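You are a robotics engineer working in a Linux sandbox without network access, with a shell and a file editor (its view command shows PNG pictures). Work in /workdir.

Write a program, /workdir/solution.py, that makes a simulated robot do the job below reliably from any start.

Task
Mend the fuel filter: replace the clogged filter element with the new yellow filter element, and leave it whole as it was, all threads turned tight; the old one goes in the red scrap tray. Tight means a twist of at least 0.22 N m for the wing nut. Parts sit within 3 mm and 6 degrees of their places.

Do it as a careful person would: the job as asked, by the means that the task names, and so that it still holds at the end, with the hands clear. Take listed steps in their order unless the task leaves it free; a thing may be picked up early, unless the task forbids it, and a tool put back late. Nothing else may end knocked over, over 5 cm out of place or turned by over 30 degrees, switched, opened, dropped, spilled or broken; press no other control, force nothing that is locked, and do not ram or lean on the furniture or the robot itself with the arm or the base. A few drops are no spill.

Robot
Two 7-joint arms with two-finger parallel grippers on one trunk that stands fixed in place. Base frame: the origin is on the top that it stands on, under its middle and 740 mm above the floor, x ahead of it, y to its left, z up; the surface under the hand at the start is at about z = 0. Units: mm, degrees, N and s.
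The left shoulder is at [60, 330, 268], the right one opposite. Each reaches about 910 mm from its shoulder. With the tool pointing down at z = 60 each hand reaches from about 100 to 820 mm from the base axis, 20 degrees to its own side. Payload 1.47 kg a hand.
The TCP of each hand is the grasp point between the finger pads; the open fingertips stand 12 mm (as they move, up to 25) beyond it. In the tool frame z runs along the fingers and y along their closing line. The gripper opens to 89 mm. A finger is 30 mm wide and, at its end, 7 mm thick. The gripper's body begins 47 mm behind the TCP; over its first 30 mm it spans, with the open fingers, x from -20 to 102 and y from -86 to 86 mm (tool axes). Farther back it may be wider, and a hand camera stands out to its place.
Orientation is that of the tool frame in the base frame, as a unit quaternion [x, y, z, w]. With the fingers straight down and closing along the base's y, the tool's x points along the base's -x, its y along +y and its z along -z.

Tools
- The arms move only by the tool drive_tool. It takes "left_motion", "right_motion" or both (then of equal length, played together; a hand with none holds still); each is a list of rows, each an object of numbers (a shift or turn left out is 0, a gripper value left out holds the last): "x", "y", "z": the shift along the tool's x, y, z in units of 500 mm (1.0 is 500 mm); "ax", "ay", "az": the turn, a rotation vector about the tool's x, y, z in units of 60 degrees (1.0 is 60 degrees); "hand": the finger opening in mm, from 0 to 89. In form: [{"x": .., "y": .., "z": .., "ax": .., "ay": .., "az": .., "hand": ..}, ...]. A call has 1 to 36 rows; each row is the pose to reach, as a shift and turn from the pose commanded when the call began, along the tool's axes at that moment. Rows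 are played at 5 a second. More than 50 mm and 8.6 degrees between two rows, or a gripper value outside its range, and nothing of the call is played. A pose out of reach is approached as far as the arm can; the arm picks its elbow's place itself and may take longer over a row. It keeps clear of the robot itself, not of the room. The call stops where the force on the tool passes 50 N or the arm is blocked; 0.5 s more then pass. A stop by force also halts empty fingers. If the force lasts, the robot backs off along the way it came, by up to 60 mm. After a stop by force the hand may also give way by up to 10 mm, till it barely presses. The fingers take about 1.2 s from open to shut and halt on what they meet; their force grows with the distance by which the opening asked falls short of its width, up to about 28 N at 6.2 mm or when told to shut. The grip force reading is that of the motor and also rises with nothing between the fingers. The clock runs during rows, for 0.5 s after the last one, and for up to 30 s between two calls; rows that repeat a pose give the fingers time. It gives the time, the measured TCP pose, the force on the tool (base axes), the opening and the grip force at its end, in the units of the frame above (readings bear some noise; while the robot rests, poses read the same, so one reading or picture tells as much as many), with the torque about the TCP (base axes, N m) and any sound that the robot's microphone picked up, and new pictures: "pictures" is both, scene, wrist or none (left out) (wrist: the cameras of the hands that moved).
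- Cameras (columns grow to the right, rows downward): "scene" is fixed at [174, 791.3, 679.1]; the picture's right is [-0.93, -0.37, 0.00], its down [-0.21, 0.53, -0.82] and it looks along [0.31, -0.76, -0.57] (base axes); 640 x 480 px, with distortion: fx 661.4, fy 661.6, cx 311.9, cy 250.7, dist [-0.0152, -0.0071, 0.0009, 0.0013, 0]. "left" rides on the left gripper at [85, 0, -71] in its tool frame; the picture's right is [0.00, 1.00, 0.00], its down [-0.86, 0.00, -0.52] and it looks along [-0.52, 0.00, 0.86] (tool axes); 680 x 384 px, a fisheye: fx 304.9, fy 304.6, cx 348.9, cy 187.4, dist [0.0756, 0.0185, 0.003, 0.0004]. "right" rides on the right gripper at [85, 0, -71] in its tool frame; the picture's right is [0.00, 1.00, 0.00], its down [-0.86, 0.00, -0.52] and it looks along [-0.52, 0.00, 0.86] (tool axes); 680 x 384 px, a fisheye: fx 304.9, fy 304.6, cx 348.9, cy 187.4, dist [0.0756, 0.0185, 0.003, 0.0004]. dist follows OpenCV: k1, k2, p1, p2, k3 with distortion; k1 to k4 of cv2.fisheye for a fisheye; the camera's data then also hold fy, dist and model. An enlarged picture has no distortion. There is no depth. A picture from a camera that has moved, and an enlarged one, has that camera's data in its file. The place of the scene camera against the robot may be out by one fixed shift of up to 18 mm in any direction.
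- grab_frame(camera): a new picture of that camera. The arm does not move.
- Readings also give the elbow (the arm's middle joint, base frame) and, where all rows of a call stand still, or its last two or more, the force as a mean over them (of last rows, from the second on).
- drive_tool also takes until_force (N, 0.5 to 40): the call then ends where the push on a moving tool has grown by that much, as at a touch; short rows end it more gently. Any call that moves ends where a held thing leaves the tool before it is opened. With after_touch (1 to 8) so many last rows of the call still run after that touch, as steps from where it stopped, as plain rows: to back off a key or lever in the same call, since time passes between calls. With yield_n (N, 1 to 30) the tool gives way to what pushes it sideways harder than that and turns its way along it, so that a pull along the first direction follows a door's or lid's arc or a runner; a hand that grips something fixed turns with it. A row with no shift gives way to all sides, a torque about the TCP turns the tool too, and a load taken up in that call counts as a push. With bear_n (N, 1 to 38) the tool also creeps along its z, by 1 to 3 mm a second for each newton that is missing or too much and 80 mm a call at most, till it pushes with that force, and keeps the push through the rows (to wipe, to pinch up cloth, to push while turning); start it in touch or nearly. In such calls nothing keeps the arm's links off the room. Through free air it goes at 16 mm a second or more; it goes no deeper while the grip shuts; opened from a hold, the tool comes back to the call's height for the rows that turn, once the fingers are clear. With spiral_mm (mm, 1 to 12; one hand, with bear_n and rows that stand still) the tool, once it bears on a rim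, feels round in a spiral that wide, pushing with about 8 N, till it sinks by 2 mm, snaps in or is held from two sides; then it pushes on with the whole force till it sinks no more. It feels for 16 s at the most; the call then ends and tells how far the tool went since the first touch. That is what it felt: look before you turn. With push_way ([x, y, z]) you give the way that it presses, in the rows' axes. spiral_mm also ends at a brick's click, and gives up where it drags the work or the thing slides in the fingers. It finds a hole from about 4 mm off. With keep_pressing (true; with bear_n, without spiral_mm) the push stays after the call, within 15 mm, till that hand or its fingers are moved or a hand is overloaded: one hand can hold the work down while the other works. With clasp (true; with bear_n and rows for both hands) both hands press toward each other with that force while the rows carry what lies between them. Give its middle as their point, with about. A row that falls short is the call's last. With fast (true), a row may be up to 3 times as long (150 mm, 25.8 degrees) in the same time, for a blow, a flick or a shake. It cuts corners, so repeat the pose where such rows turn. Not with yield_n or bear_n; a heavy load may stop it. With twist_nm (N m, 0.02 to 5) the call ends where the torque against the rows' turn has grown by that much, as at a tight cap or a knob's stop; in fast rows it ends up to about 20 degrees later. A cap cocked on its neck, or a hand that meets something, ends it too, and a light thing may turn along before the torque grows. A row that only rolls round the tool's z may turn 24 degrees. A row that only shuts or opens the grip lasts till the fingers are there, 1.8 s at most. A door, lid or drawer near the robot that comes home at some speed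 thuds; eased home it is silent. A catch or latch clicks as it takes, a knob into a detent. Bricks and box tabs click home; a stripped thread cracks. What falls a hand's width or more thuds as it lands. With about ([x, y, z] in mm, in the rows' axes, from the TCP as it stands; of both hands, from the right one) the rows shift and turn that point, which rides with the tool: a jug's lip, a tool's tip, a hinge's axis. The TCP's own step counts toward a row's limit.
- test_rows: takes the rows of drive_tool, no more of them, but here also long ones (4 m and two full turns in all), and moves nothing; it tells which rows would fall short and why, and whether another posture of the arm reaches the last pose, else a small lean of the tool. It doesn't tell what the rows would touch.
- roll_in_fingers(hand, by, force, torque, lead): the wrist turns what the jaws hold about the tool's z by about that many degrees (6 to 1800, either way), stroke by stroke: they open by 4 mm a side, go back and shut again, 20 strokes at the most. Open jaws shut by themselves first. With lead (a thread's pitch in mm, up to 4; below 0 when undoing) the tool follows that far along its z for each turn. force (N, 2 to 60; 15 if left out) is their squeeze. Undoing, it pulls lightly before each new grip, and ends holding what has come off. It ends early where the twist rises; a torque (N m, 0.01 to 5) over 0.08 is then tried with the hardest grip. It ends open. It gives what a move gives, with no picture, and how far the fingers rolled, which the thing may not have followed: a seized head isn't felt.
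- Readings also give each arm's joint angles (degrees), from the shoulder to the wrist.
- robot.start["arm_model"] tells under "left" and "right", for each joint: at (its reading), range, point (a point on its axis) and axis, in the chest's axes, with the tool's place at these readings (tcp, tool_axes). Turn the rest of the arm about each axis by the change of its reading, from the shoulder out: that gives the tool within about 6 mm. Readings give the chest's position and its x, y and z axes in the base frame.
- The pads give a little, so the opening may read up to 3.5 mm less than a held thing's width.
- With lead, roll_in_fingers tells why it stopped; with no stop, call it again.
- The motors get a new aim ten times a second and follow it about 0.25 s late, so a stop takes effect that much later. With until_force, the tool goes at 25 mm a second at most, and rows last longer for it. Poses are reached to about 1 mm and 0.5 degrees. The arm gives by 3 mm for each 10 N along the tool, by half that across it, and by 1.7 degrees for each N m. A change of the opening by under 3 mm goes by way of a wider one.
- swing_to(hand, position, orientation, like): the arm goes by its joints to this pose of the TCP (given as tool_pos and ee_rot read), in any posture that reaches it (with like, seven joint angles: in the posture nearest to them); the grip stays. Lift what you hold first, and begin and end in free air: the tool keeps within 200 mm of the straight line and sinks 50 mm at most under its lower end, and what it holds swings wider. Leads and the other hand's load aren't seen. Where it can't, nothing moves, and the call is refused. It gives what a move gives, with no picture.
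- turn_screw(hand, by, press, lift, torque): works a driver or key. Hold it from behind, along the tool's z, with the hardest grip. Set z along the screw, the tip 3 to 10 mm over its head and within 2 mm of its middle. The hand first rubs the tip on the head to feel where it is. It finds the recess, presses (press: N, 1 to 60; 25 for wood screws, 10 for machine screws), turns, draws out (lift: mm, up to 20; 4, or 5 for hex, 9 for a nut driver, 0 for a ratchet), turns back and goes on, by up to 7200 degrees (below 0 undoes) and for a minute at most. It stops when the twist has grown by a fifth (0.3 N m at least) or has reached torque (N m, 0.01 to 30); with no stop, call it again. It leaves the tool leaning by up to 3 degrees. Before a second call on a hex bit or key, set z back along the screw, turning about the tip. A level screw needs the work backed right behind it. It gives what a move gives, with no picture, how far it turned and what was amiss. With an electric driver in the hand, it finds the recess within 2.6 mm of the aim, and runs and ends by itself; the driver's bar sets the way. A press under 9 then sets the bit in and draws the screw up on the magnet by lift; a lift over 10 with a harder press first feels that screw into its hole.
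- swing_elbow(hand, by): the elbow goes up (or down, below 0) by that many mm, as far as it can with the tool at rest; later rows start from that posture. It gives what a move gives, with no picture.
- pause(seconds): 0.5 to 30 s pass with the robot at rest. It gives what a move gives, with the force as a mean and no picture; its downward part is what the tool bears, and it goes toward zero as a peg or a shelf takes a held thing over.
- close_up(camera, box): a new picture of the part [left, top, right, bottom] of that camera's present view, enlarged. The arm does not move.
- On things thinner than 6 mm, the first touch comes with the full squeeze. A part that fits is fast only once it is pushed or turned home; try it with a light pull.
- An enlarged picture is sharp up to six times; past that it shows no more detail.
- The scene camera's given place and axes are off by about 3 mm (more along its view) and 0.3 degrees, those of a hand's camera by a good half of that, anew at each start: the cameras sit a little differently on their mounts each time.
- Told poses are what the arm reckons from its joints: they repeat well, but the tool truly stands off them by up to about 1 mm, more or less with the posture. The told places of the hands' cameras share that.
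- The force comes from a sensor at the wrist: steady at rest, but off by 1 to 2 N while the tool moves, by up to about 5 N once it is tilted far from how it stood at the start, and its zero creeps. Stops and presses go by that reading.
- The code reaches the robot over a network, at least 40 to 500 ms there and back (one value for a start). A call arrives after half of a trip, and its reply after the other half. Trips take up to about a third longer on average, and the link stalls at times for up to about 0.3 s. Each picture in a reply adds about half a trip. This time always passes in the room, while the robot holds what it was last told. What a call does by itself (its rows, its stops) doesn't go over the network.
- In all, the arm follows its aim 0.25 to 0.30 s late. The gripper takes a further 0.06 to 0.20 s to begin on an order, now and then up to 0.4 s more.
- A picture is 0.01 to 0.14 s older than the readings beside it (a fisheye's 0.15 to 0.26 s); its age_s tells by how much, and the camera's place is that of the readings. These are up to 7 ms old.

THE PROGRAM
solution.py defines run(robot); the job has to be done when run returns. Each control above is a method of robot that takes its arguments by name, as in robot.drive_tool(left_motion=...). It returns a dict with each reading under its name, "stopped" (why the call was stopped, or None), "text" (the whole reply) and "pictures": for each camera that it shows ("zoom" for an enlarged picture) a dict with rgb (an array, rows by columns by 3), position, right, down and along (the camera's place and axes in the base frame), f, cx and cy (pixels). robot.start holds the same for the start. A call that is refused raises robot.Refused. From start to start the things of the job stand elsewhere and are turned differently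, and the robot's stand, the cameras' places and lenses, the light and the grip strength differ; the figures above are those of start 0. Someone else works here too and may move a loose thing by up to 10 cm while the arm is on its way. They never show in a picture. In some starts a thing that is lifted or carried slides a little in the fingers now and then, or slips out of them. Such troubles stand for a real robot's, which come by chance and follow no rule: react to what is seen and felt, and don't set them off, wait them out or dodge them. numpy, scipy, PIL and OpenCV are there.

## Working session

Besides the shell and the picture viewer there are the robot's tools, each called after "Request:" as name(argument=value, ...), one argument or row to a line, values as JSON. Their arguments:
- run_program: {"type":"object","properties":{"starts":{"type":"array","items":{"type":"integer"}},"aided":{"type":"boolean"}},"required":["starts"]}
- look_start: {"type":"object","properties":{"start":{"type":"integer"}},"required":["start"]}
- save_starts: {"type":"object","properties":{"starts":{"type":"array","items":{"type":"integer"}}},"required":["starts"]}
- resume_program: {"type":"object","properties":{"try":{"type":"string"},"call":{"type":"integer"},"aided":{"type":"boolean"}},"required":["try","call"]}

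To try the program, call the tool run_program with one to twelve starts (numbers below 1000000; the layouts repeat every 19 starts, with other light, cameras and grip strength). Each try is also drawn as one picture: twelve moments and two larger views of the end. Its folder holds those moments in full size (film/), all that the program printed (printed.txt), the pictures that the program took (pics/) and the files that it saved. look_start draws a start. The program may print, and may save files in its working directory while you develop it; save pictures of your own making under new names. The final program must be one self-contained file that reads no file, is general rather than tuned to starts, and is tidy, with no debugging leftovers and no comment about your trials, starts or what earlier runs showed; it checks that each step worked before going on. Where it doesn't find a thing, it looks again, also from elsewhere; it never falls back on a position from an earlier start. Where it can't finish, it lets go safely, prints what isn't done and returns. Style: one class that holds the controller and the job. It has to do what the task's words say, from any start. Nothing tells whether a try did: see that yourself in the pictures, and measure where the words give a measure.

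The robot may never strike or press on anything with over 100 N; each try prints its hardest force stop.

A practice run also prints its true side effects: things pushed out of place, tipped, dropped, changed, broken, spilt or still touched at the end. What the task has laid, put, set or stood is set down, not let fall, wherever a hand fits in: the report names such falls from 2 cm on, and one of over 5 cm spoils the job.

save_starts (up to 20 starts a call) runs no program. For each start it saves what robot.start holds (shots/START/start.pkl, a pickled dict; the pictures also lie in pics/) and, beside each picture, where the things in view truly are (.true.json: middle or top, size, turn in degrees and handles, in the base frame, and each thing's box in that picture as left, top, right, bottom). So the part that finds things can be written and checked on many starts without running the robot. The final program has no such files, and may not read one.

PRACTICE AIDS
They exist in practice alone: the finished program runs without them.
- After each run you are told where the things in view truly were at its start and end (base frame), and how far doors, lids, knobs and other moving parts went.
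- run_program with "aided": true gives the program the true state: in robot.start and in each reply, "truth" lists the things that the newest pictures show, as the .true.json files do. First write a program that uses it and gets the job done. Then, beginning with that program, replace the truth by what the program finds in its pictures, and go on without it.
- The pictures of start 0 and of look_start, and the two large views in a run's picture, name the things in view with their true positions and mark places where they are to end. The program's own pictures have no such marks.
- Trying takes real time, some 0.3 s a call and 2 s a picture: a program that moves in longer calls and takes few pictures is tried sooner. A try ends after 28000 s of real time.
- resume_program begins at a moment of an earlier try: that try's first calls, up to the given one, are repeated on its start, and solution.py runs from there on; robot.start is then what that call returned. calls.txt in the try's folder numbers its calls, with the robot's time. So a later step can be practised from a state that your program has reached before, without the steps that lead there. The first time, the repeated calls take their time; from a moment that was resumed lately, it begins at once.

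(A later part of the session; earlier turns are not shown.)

View /workdir/view/a.jpg

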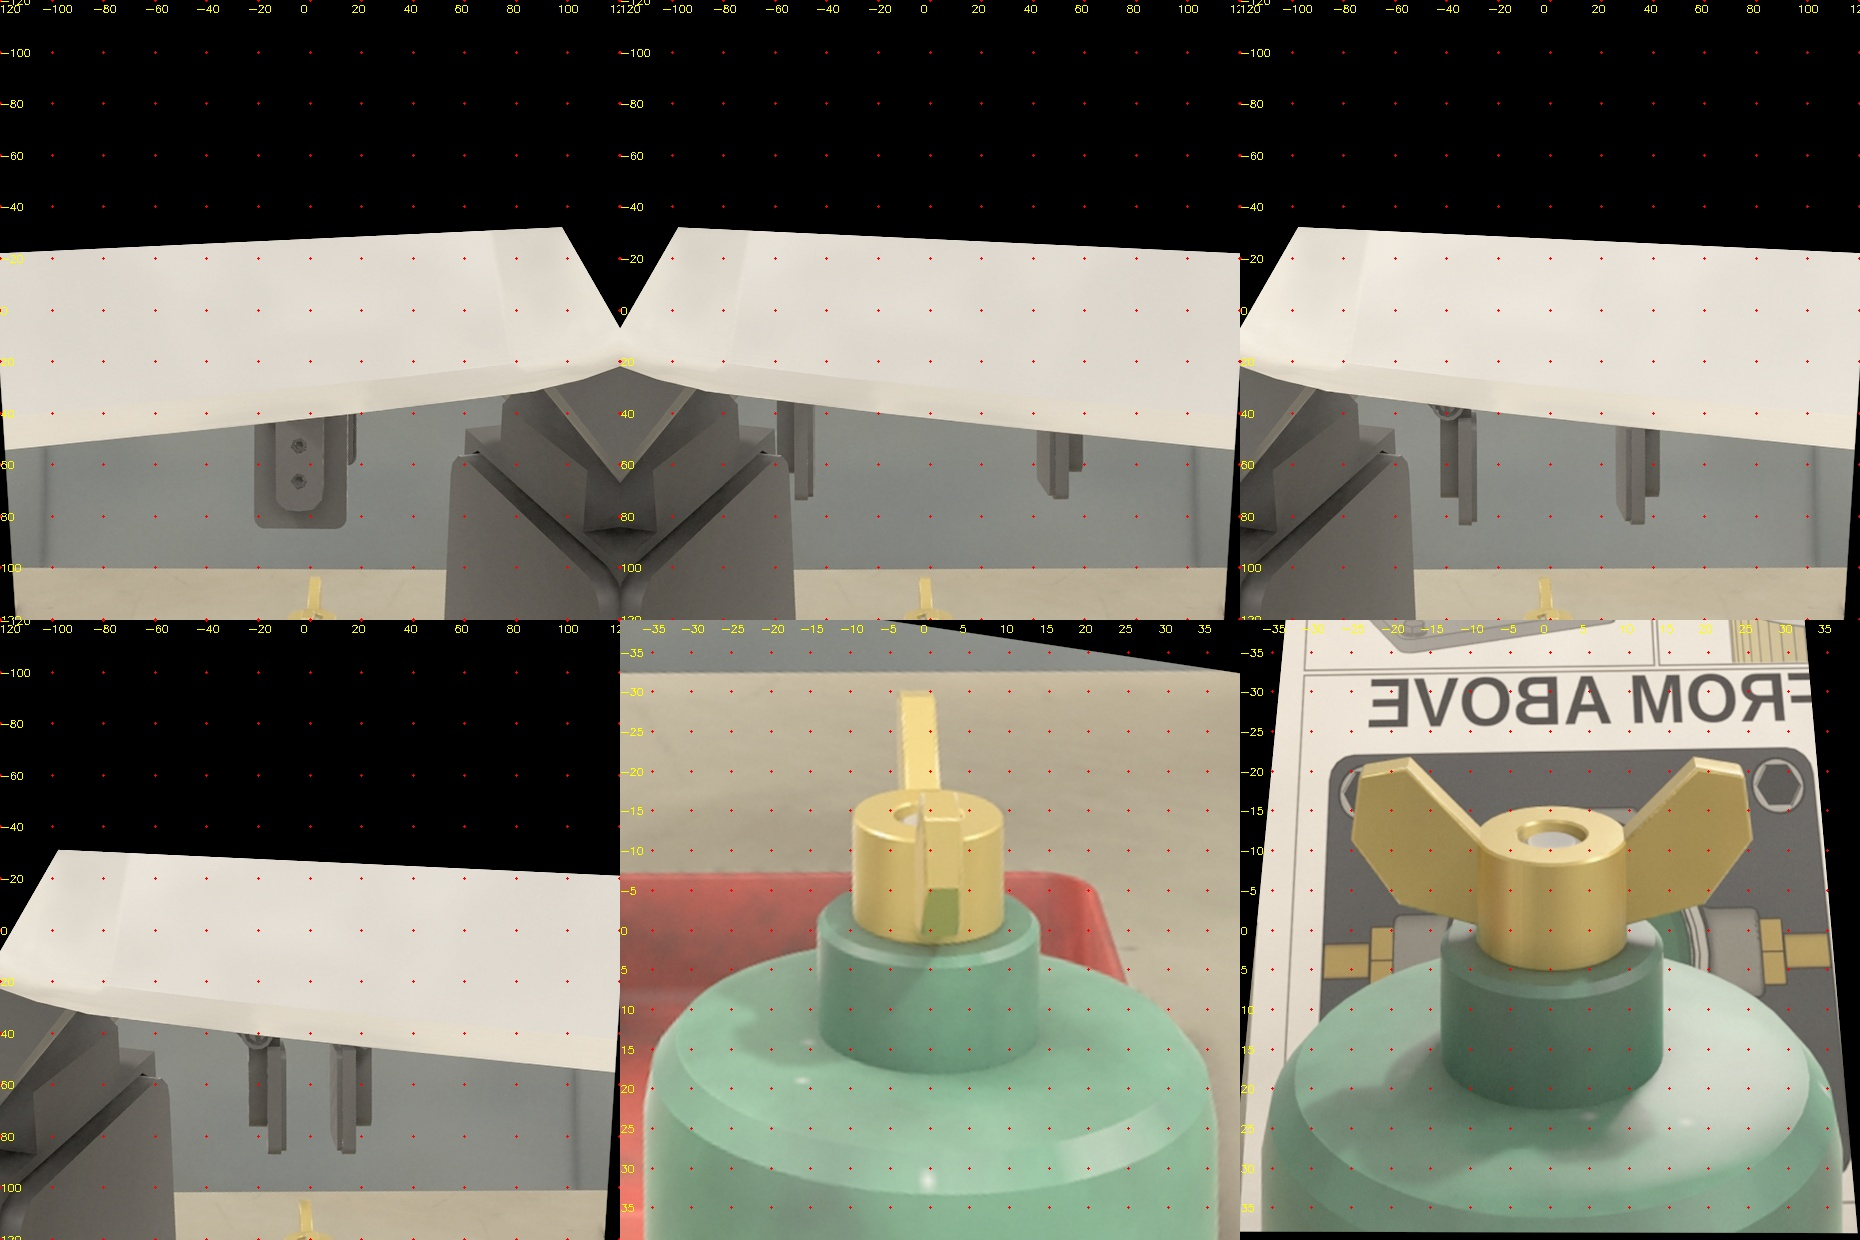

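```bash
cd /workdir && ls && cat base.py && cat e8.py
```

```text
base.py
e1.py
e10.py
e2.py
e3.py
e4.py
e5.py
e6.py
e7.py
e8.py
e9.py
geo.py
geo2.py
logv.py
mk.sh
mont.py
pics
runs
shots
solution.py
start0
view
import numpy as np, cv2, json, pickle
from scipy.spatial.transform import Rotation as Rot

def down(yaw=0.0, tilt=0.0):
    return Rot.from_euler('z', yaw, degrees=True) * Rot.from_quat([0, 1, 0, 0]) * Rot.from_euler('y', tilt, degrees=True)

class B:
    def __init__(s, robot):
        s.robot = robot; s.last = robot.start; s.n = 0; s.truth = {}
        s.note(robot.start)
        s.cmd = {h: (s.pos(h), s.rot(h)) for h in ('left','right')}
    def note(s, r):
        if 'left_tool_pos' in r: s.last = r
        t = r.get('truth')
        if t:
            for o in (t['things'] if isinstance(t, dict) else t): s.truth[o['name']] = o
        return r
    def pos(s, h): return np.array(s.last[h + '_tool_pos'], float)
    def rot(s, h): return Rot.from_quat(s.last[h + '_ee_rot'])
    def show(s, h, tag=''):
        r = s.last
        R = s.rot(h).as_matrix()
        print(tag, r[h+'_tool_pos'], 'yaw %.1f' % np.degrees(np.arctan2(-R[1,0], -R[0,0])), 'F', r.get(h+'_mean force', r[h+'_ft_force']), 'T', r[h+'_wrist_torque'], 'w', r[h+'_gripper_width'], *[l[:110] for l in s.extra(r)])
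    def extra(s, r):
        return [l for l in r['text'].split('\n') if not l.startswith(('left_', 'right_', 'time', 'chest')) and 'joints allow' not in l]
    def rows(s, h, p, R, step=30, astep=7.5, grip=None, n=None):
        p0, R0 = s.cmd[h]
        d = R0.inv().apply(np.array(p, float) - p0); w = np.degrees((R0.inv() * R).as_rotvec())
        n = n or max(1, int(np.ceil(max(np.linalg.norm(d) / step, np.linalg.norm(w) / astep))))
        out = []
        for i in range(1, n + 1):
            a = i / n
            row = dict(zip(('x','y','z','ax','ay','az'), map(float, np.r_[d * a / 500, w * a / 60])))
            if grip is not None: row['hand'] = grip
            out.append(row)
        return out
    def drive(s, h, rows, **k):
        r = s.note(s.robot.drive_tool(**{h + '_motion': rows}, **k))
        p0, R0 = s.cmd[h]; w = rows[-1]
        p = p0 + R0.apply([w.get(a,0)*500 for a in 'xyz']); R = R0 * Rot.from_rotvec([w.get(a,0)*60 for a in ('ax','ay','az')], degrees=True)
        m, M = s.pos(h), s.rot(h)
        if r['stopped'] or 'bear_n' in k or np.linalg.norm(m-p) > 5: p, R = m, M
        elif np.linalg.norm(r[h+'_ft_force']) < 1.2:
            p = p + 0.2*(m-p); R = R * Rot.from_rotvec(0.2*(R.inv()*M).as_rotvec())
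        s.cmd[h] = (p, R)
        return r
    def rest(s, h, tag=None):
        s.note(s.robot.pause(seconds=0.5))
        if tag: s.show(h, tag)
        return np.array(s.last[h+'_mean force'])
    def move(s, h, p, R=None, step=30, astep=7.5, grip=None, **k):
        R = s.cmd[h][1] if R is None else R
        while True:
            rows = s.rows(h, p, R, step, astep, grip)
            r = s.drive(h, rows[:36], **k)
            if len(rows) <= 36 or r['stopped']: return r
    def grip(s, h, w, n=1):
        return s.drive(h, [{'hand': w}] * n)
    def rel(s, h, z=0, az=0, x=0, y=0, n=1, **k):
        return s.drive(h, [{'x': x*i/n/500, 'y': y*i/n/500, 'z': z*i/n/500, 'az': az*i/n/60} for i in range(1, n+1)], **k)
    def pic(s, cam):
        return s.note(s.robot.grab_frame(camera=cam))['pictures'][cam]
    def zoom(s, cam, box):
        return s.note(s.robot.close_up(camera=cam, box=[int(b) for b in box]))['pictures']['zoom']
    def tr(s, *names):
        for k, o in s.truth.items():
            if not names or any(n in k for n in names): print('    T', k, o.get('centre'), o.get('size'), o['yaw'], o.get('tilt'), o.get('foot_top_z'))

def project(pic, P):
    d = np.atleast_2d(np.array(P, float)) - pic['position']
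    x, y, z = d @ pic['right'], d @ pic['down'], d @ pic['along']
    a, b = x / z, y / z
    k = pic.get('dist')
    if pic.get('model') == 'fisheye':
        r = np.hypot(x, y) + 1e-9; t = np.arctan2(r, z)
        td = t * (1 + k[0]*t**2 + k[1]*t**4 + k[2]*t**6 + k[3]*t**8)
        a, b = x / r * td, y / r * td
    elif k is not None:
        r2 = a*a + b*b; g = 1 + k[0]*r2 + k[1]*r2**2 + k[4]*r2**3
        a, b = a*g + 2*k[2]*a*b + k[3]*(r2 + 2*a*a), b*g + k[2]*(r2 + 2*b*b) + 2*k[3]*a*b
    return np.c_[pic['cx'] + pic['f'] * a, pic['cy'] + pic.get('fy', pic['f']) * b]
def zoom_at(s, cam, P, half):
    p = s.pic(cam)
    u = project(p, P)[0]
    h = half * p['f'] / np.linalg.norm(np.array(P) - p['position'])
    H, W = p['rgb'].shape[:2]
    return s.zoom(cam, [max(0,u[0]-h), max(0,u[1]-h), min(W,u[0]+h), min(H,u[1]+h)])
class Lost(Exception): pass
LOG=[]
class J(B):
    def w(s,h): return s.last[h+'_gripper_width']
    def keep(s,tag,p,h):
        LOG.append(dict(tag=tag,pic=p,truth=dict(s.truth),hand=h,pos=s.pos(h),rot=s.rot(h).as_quat()))
    def look(s,tag,h,P=None,half=50):
        p=s.pic(h); s.keep(tag,p,h)
        if P is not None:
            u = project(p, P)[0]; k = half * p['f'] / np.linalg.norm(np.array(P) - p['position']); H, W = p['rgb'].shape[:2]
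            s.keep(tag+'_z', s.zoom(h, [max(0,u[0]-k), max(0,u[1]-k), min(W,u[0]+k), min(H,u[1]+k)]), h)
    def where(s, name, h):
        s.truth.pop(name, None); s.look('where',h)
        if name not in s.truth: s.pic('scene')
        o = s.truth[name]
        return np.array([*o['centre'][:2], o['foot_top_z'][0]]), o
    def go(s,h,p,R=None,width=None,step=40,**k):
        r = s.move(h,p,R,step=step,**k)
        if r['stopped'] and 'until_force' not in k: s.show(h,'STOP'); print(r['stopped'][:200])
        if width and abs(s.w(h)-width) > 3:
            s.show(h,'LOST '+s.cur); print('   time', r['time'], 'gripped at', s.t0, 'target', p); s.note(s.robot.pause(seconds=2)); s.where(s.cur,h); s.tr(s.cur); raise Lost()
        return r
    def take(s,h,up,width,opening,R,top,hgt):
        o=s.truth.get(s.cur); p=np.array([*o['centre'][:2],o['foot_top_z'][0]]) if o else s.F+[0,0,120]
        for k in range(3):
            s.go(h,[p[0],p[1],max(top,s.pos(h)[2])],R,grip=opening)
            s.go(h,[p[0],p[1],p[2]+hgt+75],R)
            q,o=s.where(s.cur,h)
            if o['tilt']>10: s.tr(s.cur); print('TILTED'); raise SystemError
            if np.linalg.norm((q-p)[:2])<3: p=q; break
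            print('MOVED',s.cur,p,q); p=q
        s.look('hover '+s.cur,h,p+[0,0,hgt],max(40,width*0.75))
        s.go(h,[p[0],p[1],p[2]+up],R,step=20)
        s.grip(h,0); s.t0=s.last['time']
        s.go(h,[p[0],p[1],top],R,step=20,width=width)
    def put(s,h,p,up,width,opening,R,top,hgt,slow=12):
        s.go(h,[p[0],p[1],top],R,width=width)
        s.look('held '+s.cur,h,s.pos(h)+[0,0,hgt-up-8],max(30,width*0.7)); o=s.truth[s.cur]
        d=np.array([*o['centre'][:2],o['foot_top_z'][0]])-s.pos(h)+[0,0,up]
        if np.abs(d).max()>1.6 or o['tilt']>0: print('SLID',s.cur,d.round(1),o['tilt'])
        p=p-d
        s.go(h,[p[0],p[1],p[2]+up+slow],R,width=width)
        s.go(h,[p[0],p[1],p[2]+up-6],R,step=5,until_force=4,width=width)
        e=s.pos(h)[2]-p[2]-up
        if abs(e)>1.5: print('PUT OFF',s.cur,round(e,1)); s.where(s.cur,h); s.tr(s.cur)
        s.grip(h,opening); s.go(h,[p[0],p[1],top],R)
    def carry(s,name,h,dst,up,width,opening,top,hgt,slow=12):
        s.cur=name
        for k in range(3):
            try:
                R=down(0)
                if name=='wing nut': R=down((s.truth[name]['yaw']+90)%180-90)
                s.take(h,up,width,opening,R,top,hgt)
                if dst is not None: s.put(h,dst(),up,width,opening,down(0),top,hgt,slow)
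                print('ok',name,s.last['time']); return
            except Lost: s.go(h,[*s.pos(h)[:2],top],grip=opening)
    def unscrew(s,F):
        h='right'
        for y in (0,-180,-90):
            s.go(h,F+[0,0,250],down(y) if y!=-180 else down(-179),grip=66); s.look('stud',h,F+[0,0,178],35)
        s.go(h,F+[0,0,193],down(-90),step=20)
        s.grip(h,0); s.rel(h,az=-90,z=-0.3,n=6)
        for i in range(16):
            rows=[{'hand':64}]+[{'az':3*k/8} for k in range(1,9)]+[{'az':3,'hand':0}]+[{'az':3-3*k/8,'z':-0.625*k/8/500} for k in range(1,9)]
            s.drive(h,rows)
            if s.last['stopped']: s.show(h,'stroke')
            if i<10: continue
            s.drive(h,[{'z':-2/500}]*4)
            if s.last[h+'_mean force'][2] > -2: break
            s.rel(h,z=2)
        s.t0=s.last['time']; print('strokes',i+1,s.t0)
def run(robot):
    s = J(robot); h='right'; R=down(0)
    s.F = F = np.array([*s.truth['wing nut']['centre'][:2],0.])
    s.go('left',[250,480,400],down(0)); s.look('survey','left')
    s.go(h,[220,-50,350],down(0)); s.look('survey',h)
    try:
        s.unscrew(F)
        s.cur='wing nut'; s.go(h,F+[0,0,225],R,width=19); s.put(h,F+[-100,-138,0],27,19,45,R,225,12); s.where(s.cur,h)
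        s.carry('filter canister',h,lambda:F+[70,-138,0],88,72,89,280,116)
        s.carry('spring plate',h,lambda:F+[-20,-138,0],30,20,45,225,17)
        s.carry('clogged filter element',h,lambda:np.array(s.truth['red scrap tray']['top']),75,56,80,270,72)
        s.go(h,F+[0,0,250]); s.look('bare',h,F+[0,0,150],50); s.go(h,F+[0,-250,330])
        l='left'; s.carry('yellow filter element',l,lambda:F+[0,0,58],75,56,80,270,72,125); s.go(l,[250,480,400],down(0))
        s.carry('spring plate',h,lambda:F+[0,0,130],30,20,45,225,17,52)
        s.carry('filter canister',h,lambda:F+[0,0,50],88,72,89,280,116,130)
        s.carry('wing nut',h,None,27,19,45,225,12)
        s.go(h,F+[0,0,215],R,width=19); s.look('held wing nut',h,F+[0,0,190],35); s.tr('nut')
    except (Lost,SystemError,KeyError) as e: print('END',repr(e))
    pickle.dump(LOG,open('log.pkl','wb'))
```

```bash
cd /workdir && cat mont.py logv.py && ls runs && nproc && free -g && python3 -c "import cv2,scipy,numpy;print(cv2.__version__,scipy.__version__,numpy.__version__)"
```

```text
import sys,glob,cv2,numpy as np
# mont.py run-number cols size names...
run=glob.glob('runs/%03d_*'%int(sys.argv[1]))[0]; cols=int(sys.argv[2]); sz=int(sys.argv[3])
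fs=[]
for pat in sys.argv[4:]: fs+=sorted(glob.glob(run+'/'+(pat if '/' in pat else 'pics/'+pat)+'.png'))
ims=[]
for f in fs:
    im=cv2.imread(f); k=sz/im.shape[1]; im=cv2.resize(im,None,fx=k,fy=k,interpolation=cv2.INTER_AREA)
    cv2.putText(im,f.split('/')[-1][:-4],(5,18),0,0.6,(0,255,255),1); ims.append(im)
rows=[]
for i in range(0,len(ims),cols):
    r=ims[i:i+cols]; h=max(x.shape[0] for x in r); o=np.zeros((h,sz*cols,3),np.uint8)
    for j,x in enumerate(r): o[:x.shape[0],j*sz:j*sz+x.shape[1]]=x[:,:sz]
    rows.append(o)
cv2.imwrite('view/a.jpg',np.vstack(rows)); print(len(fs))
import sys,pickle,cv2,numpy as np
# logv.py run cols size filter
L=pickle.load(open('runs/'+sys.argv[1]+'/log.pkl','rb')); cols=int(sys.argv[2]); sz=int(sys.argv[3]); f=sys.argv[4]
ims=[]
for i,e in enumerate(L):
    t=e['tag']
    if eval(f):
        im=e['pic']['rgb'][:,:,::-1]; k=sz/im.shape[1]; im=cv2.resize(im,None,fx=k,fy=k,interpolation=cv2.INTER_AREA)
        cv2.putText(im,'%d %s'%(i,t),(5,18),0,0.55,(0,255,255),1); ims.append(im)
rows=[]
for i in range(0,len(ims),cols):
    r=ims[i:i+cols]; h=max(x.shape[0] for x in r); o=np.zeros((h,sz*cols,3),np.uint8)
    for j,x in enumerate(r): o[:x.shape[0],j*sz:j*sz+x.shape[1]]=x[:,:sz]
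    rows.append(o)
cv2.imwrite('view/a.jpg',np.vstack(rows)); print(len(ims))
002_start0
003_start3
004_start0
005_start0
006_start0
007_start0
008_start0
009_start4
010_start0
010_start12
010_start13
010_start14
010_start2
010_start5
010_start6
010_start8
011_start12
011_start14
011_start24
011_start27
011_start6
011_start8
012_start13
2
               total        used        free      shared  buff/cache   available
Mem:               3           0           3           0           0           3
Swap:              0           0           0
4.12.0 1.16.1 2.3.5
```

```bash
cd /workdir && python3 logv.py 010_start0 5 380 "not t=='where'" && cat shots/0/pics/000_scene.true.json | head -c 3000; ls shots/0 shots/0/pics
```

```text
40
{"time_s": 0.0, "things": [{"name": "yellow filter element", "centre": [472.0, 209.0, 36.0], "size": [56.0, 56.0, 72.0], "yaw": 177.0, "tilt": 0, "foot_top_z": [0.0, 72.0], "box": [253, 328, 296, 394]}, {"name": "filter canister", "centre": [305.0, 180.0, 108.0], "size": [72.0, 72.0, 116.0], "yaw": -90.0, "tilt": 0, "foot_top_z": [50.0, 166.0], "box": [371, 298, 434, 391]}, {"name": "wing nut", "centre": [305.0, 180.0, 177.0], "size": [50.0, 19.0, 22.0], "yaw": -90.0, "tilt": 0, "foot_top_z": [166.0, 188.0], "box": [399, 280, 415, 311]}, {"name": "red scrap tray", "top": [305.0, -105.0, 4.0], "size": [158.0, 118.0], "yaw": -90.0}, {"name": "scrap tray", "centre": [305.0, -105.0, 18.0], "size": [170.0, 130.0, 35.0], "yaw": -90.0, "tilt": 0, "foot_top_z": [0.0, 35.0], "box": [394, 233, 492, 319]}]}shots/0:
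pics
start.pkl

shots/0/pics:
000_left.json
000_left.png
000_left.true.json
000_right.json
000_right.png
000_right.true.json
000_scene.json
000_scene.png
000_scene.true.json
```

View /workdir/view/a.jpg

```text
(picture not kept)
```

```bash
cd /workdir && python3 - <<'E'
import pickle,cv2,numpy as np
ims=[]
for r,tags in (('010_start5',['stud_z','held wing nut_z','hover spring plate_z','held spring plate_z']),('010_start8',['hover filter canister_z','held filter canister_z','hover wing nut_z','held yellow filter element_z'])):
    L=pickle.load(open('runs/%s/log.pkl'%r,'rb'))
    for t in tags:
        e=[e for e in L if e['tag']==t][-1]
        im=np.zeros((680,680,3),np.uint8); a=e['pic']['rgb'][:,:,::-1]; im[:a.shape[0],:a.shape[1]]=a[:680,:680]; ims.append(im)
        print(t,{k:(v if k!='rgb' else v.shape) for k,v in e['pic'].items() if k in('rgb','f','cx','cy')})
cv2.imwrite('view/a.jpg',np.vstack([np.hstack(ims[:4]),np.hstack(ims[4:])]))
E
```

```text
stud_z {'f': 1569.1, 'cx': 342.0, 'cy': 355.3, 'rgb': (680, 680, 3)}
held wing nut_z {'f': 1152.2, 'cx': 345.8, 'cy': 114.1, 'rgb': (680, 680, 3)}
hover spring plate_z {'f': 1376.2, 'cx': 339.2, 'cy': 358.6, 'rgb': (680, 680, 3)}
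held spring plate_z {'f': 1328.1, 'cx': 339.3, 'cy': 51.5, 'rgb': (680, 680, 3)}
hover filter canister_z {'f': 999.4, 'cx': 346.8, 'cy': 359.7, 'rgb': (680, 680, 3)}
held filter canister_z {'f': 553.6, 'cx': 343.5, 'cy': 128.7, 'rgb': (680, 680, 3)}
hover wing nut_z {'f': 1396.3, 'cx': 344.2, 'cy': 356.4, 'rgb': (680, 680, 3)}Traceback (most recent call last):
  File "<stdin>", line 6, in <module>
IndexError: list index out of range
```

View /workdir/view/a.jpg

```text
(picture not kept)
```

```bash
mkdir -p /workdir/src && cd /workdir && cat > src/a_geom.py <<'E'
import itertools
from types import SimpleNamespace

import cv2
import numpy as np
from numpy.linalg import inv, norm
from scipy import ndimage
from scipy.spatial.transform import Rotation

UP = np.array([0.0, 0.0, 1.0])


# ---------------------------------------------------------------- poses (4 x 4, mm and degrees)

def pose(position=(0, 0, 0), turn=(0, 0, 0)):
    """The pose with this position and this rotation vector."""
    matrix = np.eye(4)
    matrix[:3, :3] = Rotation.from_rotvec(np.asarray(turn, float), degrees=True).as_matrix()
    matrix[:3, 3] = position
    return matrix


def apply(matrix, points):
    return np.asarray(points, float) @ matrix[:3, :3].T + matrix[:3, 3]


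def unit(vectors):
    return vectors / np.maximum(norm(vectors, axis=-1, keepdims=True), 1e-9)


def heading(vector):
    return np.degrees(np.arctan2(vector[1], vector[0]))


def lean(matrix):
    """The angle between a part's axis and the vertical."""
    return np.degrees(np.arccos(np.clip(matrix[2, 2], -1, 1)))


def wrap(angle, period=360.0):
    return (angle + period / 2) % period - period / 2


def tool_pose(stance):
    """A stance is (x, y, z, yaw, pitch): pitch 0 points down, more pitch lifts the camera's side."""
    return pose(stance[:3], UP * stance[3]) @ pose(turn=(0, 180 + stance[4], 0))


# ---------------------------------------------------------------- shapes

def revolved(name, colour, profile, wing=None, **handling):
    """A part turned from a closed (radius, height) profile, perhaps with two flat wings along its x."""
    profile = np.array(profile, float)
    outline = profile if wing is None else np.vstack([profile, wing])
    radius, height = outline.max(axis=0)
    part = SimpleNamespace(name=name, colour=colour, profile=profile, radius=radius, height=height,
                           wing=None if wing is None else np.array(wing, float), **handling)
    part.middle = UP * height / 2
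    part.size = np.hypot(2 * radius, height)
    part.spacing = part.size / 55
    part.sections = [section(profile)] + ([] if wing is None else [section(part.wing)])
    creases = [ring(r, z, part.spacing) for r, z in profile]
    if wing is not None:
        for side, face in itertools.product((-1, 1), repeat=2):
            corners = [np.array([side * r, face * WING_HALF, z]) for r, z in wing]
            creases += [line(a, b, part.spacing) for a, b in zip(corners, corners[1:])]
            creases += [line(c, c * (1, 0, 1), part.spacing) for c in corners[1:-1]]
    part.creases = np.vstack(creases)
    return part


def section(polygon):
    """A polygon, shrunk a little, as a grid of 0.2 mm cells that begins at -1 mm."""
    grid = np.zeros((1000, 300), np.uint8)
    cv2.fillPoly(grid, [np.round((polygon + 1) * 5).astype(np.int32)], 1)
    return cv2.erode(grid, np.ones((5, 5), np.uint8)) > 0


def ring(radius, z, spacing):
    """Rows of a point and its tangent along a circle."""
    angles = np.linspace(0, 2 * np.pi, max(int(2 * np.pi * radius / spacing), 28), endpoint=False)
    c, s = np.cos(angles), np.sin(angles)
    return np.c_[radius * c, radius * s, z + 0 * c, -s, c, 0 * c]


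def line(a, b, spacing):
    """Rows of a point and its tangent along a straight edge."""
    count = max(int(round(norm(b - a) / spacing)), 1)
    points = a + np.outer((np.arange(count) + 0.5) / count, b - a)
    return np.c_[points, np.tile(unit(b - a), (count, 1))]


def inside(part, points):
    def cells(r, z):
        return np.clip((z + 1) * 5 + 0.5, 0, 999).astype(int), np.clip((r + 1) * 5 + 0.5, 0, 299).astype(int)

    x, y, z = np.moveaxis(points, -1, 0)
    hit = part.sections[0][cells(np.hypot(x, y), z)]
    if part.wing is not None:
        hit |= part.sections[1][cells(abs(x), z)] & (abs(y) < WING_HALF - 0.3)
    return hit


def in_sight(part, points, eye):
    """Which points of a part its own body does not hide from the eye (both in the part's frame)."""
    steps = np.linspace(0.5, part.size * 0.8, 45)[:, None, None]
    return ~inside(part, points + steps * unit(eye - points)).any(axis=0)


def contours(part, eye):
    """The creases and outlines that show from the eye, as rows of a point and its tangent."""
    edges = [part.creases]
    distance, azimuth = np.hypot(eye[0], eye[1]), np.arctan2(eye[1], eye[0])
    for (r0, z0), (r1, z1) in zip(part.profile, part.profile[1:]):
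        if z1 - z0 > 2:
            cosine = (r0 + (r0 - r1) / (z1 - z0) * (z0 - eye[2])) / max(distance, 1e-6)
            for angle in azimuth + np.arccos(cosine) * np.array([-1, 1]) if abs(cosine) < 1 else ():
                out = np.array([np.cos(angle), np.sin(angle), 0])
                edges.append(line(out * r0 + UP * z0, out * r1 + UP * z1, part.spacing))
    edges = np.vstack(edges)
    return edges[in_sight(part, edges[:, :3], eye)]


def fingertip(opening):
    """How far the fingertips stand beyond the TCP."""
    return np.sqrt(55.0 ** 2 - (opening / 2 - 9) ** 2) - 30


def finger_boxes(opening):
    """The fingers and their links as (low, high) corners in the tool frame."""
    tip, pad = fingertip(opening), opening / 2
    one = np.array([[[-15, pad, tip - 11], [15, pad + 7, tip]],
                    [[-15, pad, tip - 42], [15, pad + 15, tip - 11]],
                    [[-20, pad, -77], [20, pad + 42, tip - 42]]])
    return np.vstack([one, np.sort(one * (1, -1, 1), axis=1)])


WING_HALF = 2.4
NUT = revolved('wing nut', 'brass', [(4.5, 0), (9.5, 0), (9.5, 12), (4.5, 12)],
               wing=[(9.2, 1), (19.5, 3.5), (25.3, 11), (24.3, 21), (18.3, 22), (9.2, 11)])
CANISTER = revolved('canister', 'green', [(33, 0), (36, 0), (36, 93), (33, 99), (14, 103), (14, 116), (4.5, 116), (4.5, 100)])
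PLATE = revolved('spring plate', 'brass', [(7, 0), (21, 0), (21, 2.5), (10, 2.5), (10, 16), (8, 16), (7, 2.5)])
ELEMENT = [(9, 0), (28, 0), (28, 2), (28, 70), (28, 72), (9, 72)]
OLD = revolved('clogged element', 'dark', ELEMENT)
NEW = revolved('new element', 'brass', ELEMENT)


# ---------------------------------------------------------------- pictures

def make_view(picture, tool, opening, shift):
    """A picture with its camera's place, corrected by a shift in the tool frame."""
    axes = np.array([picture['right'], picture['down'], picture['along']], float)
    return SimpleNamespace(rgb=picture['rgb'], axes=axes, eye=picture['position'] + tool[:3, :3] @ shift,
                           focal=np.array([picture['f'], picture.get('fy', picture['f'])]),
                           centre=np.array([picture['cx'], picture['cy']]),
                           fisheye=picture['dist'] if picture.get('model') == 'fisheye' else None,
                           tool=tool, opening=opening, gradients={})


def project(view, points):
    local = (points - view.eye) @ view.axes.T
    if view.fisheye is None:
        return local[..., :2] / np.maximum(local[..., 2:], 1) * view.focal + view.centre
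    off_axis = np.hypot(local[..., :1], local[..., 1:2]) + 1e-9
    angle = np.minimum(np.arctan2(off_axis, local[..., 2:]), 1.6)
    bent = angle * np.polyval([*view.fisheye[3::-1], 1], angle ** 2)
    return local[..., :2] / off_axis * bent * view.focal + view.centre


def sample(image, pixels):
    """The image at these pixels, 0 outside it."""
    grid = pixels.reshape(-1, pixels.shape[-2], 2).astype(np.float32)
    values = cv2.remap(image, grid[..., 0], grid[..., 1], cv2.INTER_LINEAR)
    return values.reshape(pixels.shape[:-1] + image.shape[2:])


def shows(view, points):
    """Which points lie within the picture and not behind a finger."""
    pixels = project(view, points)
    within = ((pixels > 2) & (pixels < np.array(view.rgb.shape[1::-1]) - 3)).all(axis=-1)
    to_tool = inv(view.tool)
    start = apply(to_tool, points)[:, None, None]
    boxes = finger_boxes(view.opening) + [[-0.7], [0.7]]
    crossings = (boxes - start) / (apply(to_tool, view.eye) - start + 1e-9)
    enter, leave = crossings.min(axis=2).max(axis=-1), crossings.max(axis=2).min(axis=-1)
    return within & ~((enter < leave) & (leave > 0) & (enter < 1)).any(axis=1)


def gradients(view, blur):
    """Colour gradients along the columns and rows, in units of the picture's grain."""
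    if blur not in view.gradients:
        image = cv2.GaussianBlur(np.sqrt(view.rgb.astype(np.float32) + 4), (0, 0), blur)
        both = [cv2.Sobel(image, cv2.CV_32F, *order) for order in ((1, 0), (0, 1))]
        grain = np.quantile(norm(np.dstack(both)[::4, ::4], axis=2), 0.35) + 0.1 / blur
        view.gradients[blur] = [g / grain for g in both]
    return view.gradients[blur]


def edge_profiles(view, pixels, normals, step, reach=40):
    """For each contour point, how well an edge of its direction shows at each step along its normal."""
    along = pixels[:, None] + normals[:, None] * (np.arange(-reach, reach + 1) * step)[:, None]
    gx, gy = (sample(g, along) for g in gradients(view, 1.0 if step < 0.8 else 1.6 if step < 2 else 2.6))
    nx, ny = normals[:, 0, None, None], normals[:, 1, None, None]
    across, aside = ((gx * nx + gy * ny) ** 2).sum(axis=2), ((gx * ny - gy * nx) ** 2).sum(axis=2)
    strength = np.sqrt(across) / (np.sqrt(across) + 4) * np.clip(1 - 5 * aside / (across + 1e-6), 0, 1)
    peaks = strength * (across >= ndimage.maximum_filter1d(across, 3, axis=1)) * (across > 2)
    spread = np.exp(-0.5 * (np.arange(-6, 7) / 2.2) ** 2)
    padded = np.pad(peaks, ((0, 0), (6, 6)))
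    return np.max([w * padded[:, i:i + 2 * reach + 1] for i, w in enumerate(spread)], axis=0)


def nudged(part, place, change):
    """A part's place after a shift and a turn about its middle, both in base axes."""
    middle = apply(place, part.middle)
    return pose(middle + change[:3], change[3:6]) @ pose(-middle) @ place


def fit(part, place, views, freedoms, rounds=4):
    """Lays a part's contours on the edges in the views.

    Each row of freedoms is one likely error: a shift and a turn of the part and a shift of the
    camera on its tool. Gives the place, the camera's shift and how well the edges agree (0 to 1).
    """
    random = np.random.default_rng(0)
    freedoms = np.array(freedoms, float)
    amounts, spread, agreement = np.zeros(len(freedoms)), np.eye(len(freedoms)), 0.0
    for _ in range(rounds):
        change = amounts @ freedoms
        now = nudged(part, place, change)
        profiles, slopes = [], []
        for view in views:
            edges = contours(part, apply(inv(now), view.eye))
            points = apply(now, edges[:, :3])
            seen = shows(view, points)
            if seen.sum() < 10:
                continue
            arms = points[seen] - apply(now, part.middle)
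            points = points[seen] - view.tool[:3, :3] @ change[6:]
            pixels = project(view, points)
            normals = unit(project(view, points + 0.1 * edges[seen, 3:] @ now[:3, :3].T) - pixels) @ [[0, 1], [-1, 0]]
            motions = [f[:3] + np.cross(np.radians(f[3:6]), arms) - view.tool[:3, :3] @ f[6:] for f in freedoms]
            slope = np.array([((project(view, points + 0.01 * m) - pixels) * normals).sum(axis=1) * 100 for m in motions])
            step = max(np.sqrt(((spread @ slope) ** 2).sum(axis=0).mean()) / 12, 0.45)
            profiles.append(edge_profiles(view, pixels, normals, step))
            slopes.append(slope / step)
        if not profiles:
            return place, np.zeros(3), 0.0
        profiles, slopes = np.vstack(profiles), np.hstack(slopes)
        chance = profiles.mean(axis=1, keepdims=True)
        table = ((profiles - chance) / (1 - chance)).astype(np.float32).ravel()
        middle = profiles.shape[1] // 2
        rows = np.arange(len(profiles)) * profiles.shape[1] + middle
        best, scatter = np.zeros(len(freedoms)), spread
        for count in (150 * len(freedoms) ** 2 // 2, 400, 300, 200, 200):
            trials = np.vstack([best, best + random.standard_normal((count, len(freedoms))) @ scatter])
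            scores = table[rows + np.clip(np.rint(trials @ slopes), -middle, middle).astype(int)].mean(axis=1)
            order = np.argsort(0.002 * ((amounts + trials) ** 2).sum(axis=1) - scores)
            best, agreement = trials[order[0]], scores[order[0]]
            scatter = np.linalg.cholesky(np.atleast_2d(np.cov(trials[order[:25]].T)) + 0.001 * spread.T @ spread).T
        amounts = amounts + best
        information = slopes @ slopes.T / len(profiles) / 16 + inv(spread.T @ spread)
        spread = np.linalg.cholesky(inv(information)).T
    change = amounts @ freedoms
    return nudged(part, place, change), change[6:], float(agreement)


def freedoms(shifts=(), turns=(), camera=0.0):
    """The rows for fit from likely shifts and turns (vectors) and a likely camera shift."""
    rows = [np.r_[v, np.zeros(6)] for v in shifts] + [np.r_[0, 0, 0, v, 0, 0, 0] for v in turns]
    return rows + [np.r_[np.zeros(6), v] for v in camera * np.eye(3) if camera]
E
cat > t1.py <<'E'
import pickle,time,sys
exec(open('src/a_geom.py').read())
PART={'wing nut':NUT,'filter canister':CANISTER,'spring plate':PLATE,'clogged filter element':OLD,'yellow filter element':NEW}
W={'wing nut':19,'filter canister':72,'spring plate':20,'clogged filter element':56,'yellow filter element':56}
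def toolof(e):
    T=np.eye(4); T[:3,:3]=Rotation.from_quat(e['rot']).as_matrix(); T[:3,3]=e['pos']; return T
def V(e,w,shift=np.zeros(3)):
    p=dict(e['pic']); p['position']=np.array(p['position'],float); return make_view(p,toolof(e),w,shift)
def tp(o): return pose([*o['centre'][:2],o['foot_top_z'][0]],UP*o['yaw'])
def draw(part,place,v,col=(0,0,255),im=None,k=1):
    if im is None: im=cv2.resize(v.rgb[:,:,::-1],None,fx=k,fy=k,interpolation=cv2.INTER_CUBIC).copy()
    e=contours(part,apply(inv(place),v.eye)); P=apply(place,e[:,:3]); P=P[shows(v,P)]
    for u in project(v,P): cv2.circle(im,tuple(np.rint((u*k+(k-1)/2)*8).astype(int)),9,col,-1,cv2.LINE_AA,3)
    return im
def mont(ims,cols,sz=None,name='view/a.jpg'):
    sz=sz or ims[0].shape[1]; out=[]
    ims=[cv2.resize(i,None,fx=sz/i.shape[1],fy=sz/i.shape[1],interpolation=cv2.INTER_AREA) for i in ims]
    for i in range(0,len(ims),cols):
        r=ims[i:i+cols]; o=np.zeros((max(x.shape[0] for x in r),sz*cols,3),np.uint8)
        for j,x in enumerate(r): o[:x.shape[0],j*sz:j*sz+x.shape[1]]=x[:,:sz]
        out.append(o)
    cv2.imwrite(name,np.vstack(out),[cv2.IMWRITE_JPEG_QUALITY,90])
X,Y,Z=np.eye(3)
if __name__=='__main__':
  ims=[]
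  for s in (0,5,6,8,13,14,2,12):
    L=pickle.load(open('runs/010_start%d/log.pkl'%s,'rb'))
    st=[e for e in L if e['tag']=='stud_z']; P=tp(st[0]['truth']['wing nut'])
    t=time.time(); Q,sh,q=fit(NUT,pose([2,-2,0])@P,[V(e,66) for e in st],freedoms([3*X,3*Y],[4*Z],1.5),5)
    print(s,(Q-P)[:3,3].round(2),round(heading(Q[:,0]),1),sh.round(2),round(q,2),round(time.time()-t,2))
    if s in(0,5): ims+=[draw(NUT,Q,V(e,66,sh)) for e in st]
  mont(ims,3,600)
E
python3 t1.py
```

```text
0 [0.15 0.12 0.  ] -89.9 [-2.71 -0.86  4.82] 0.29 0.46
5 [-0.27  0.47  0.  ] -90.0 [0.94 0.1  0.3 ] 0.3 0.34
6 [0.6  0.42 0.  ] -90.1 [ 1.01 -0.54  1.28] 0.28 0.32
8 [0.36 0.8  0.  ] -89.5 [ 1.68 -0.1   0.74] 0.26 0.31
13 [0.27 0.45 0.  ] -90.2 [-0.78  0.02  0.5 ] 0.23 0.33
14 [ 0.44 -0.41  0.  ] -90.1 [-0.92  0.68  4.74] 0.3 0.37
2 [-0.09 -0.    0.  ] -89.9 [-0.39  1.66 -0.68] 0.3 0.32
12 [-0.39  0.35  0.  ] -90.0 [ 0.08 -1.93 -1.94] 0.3 0.35
```

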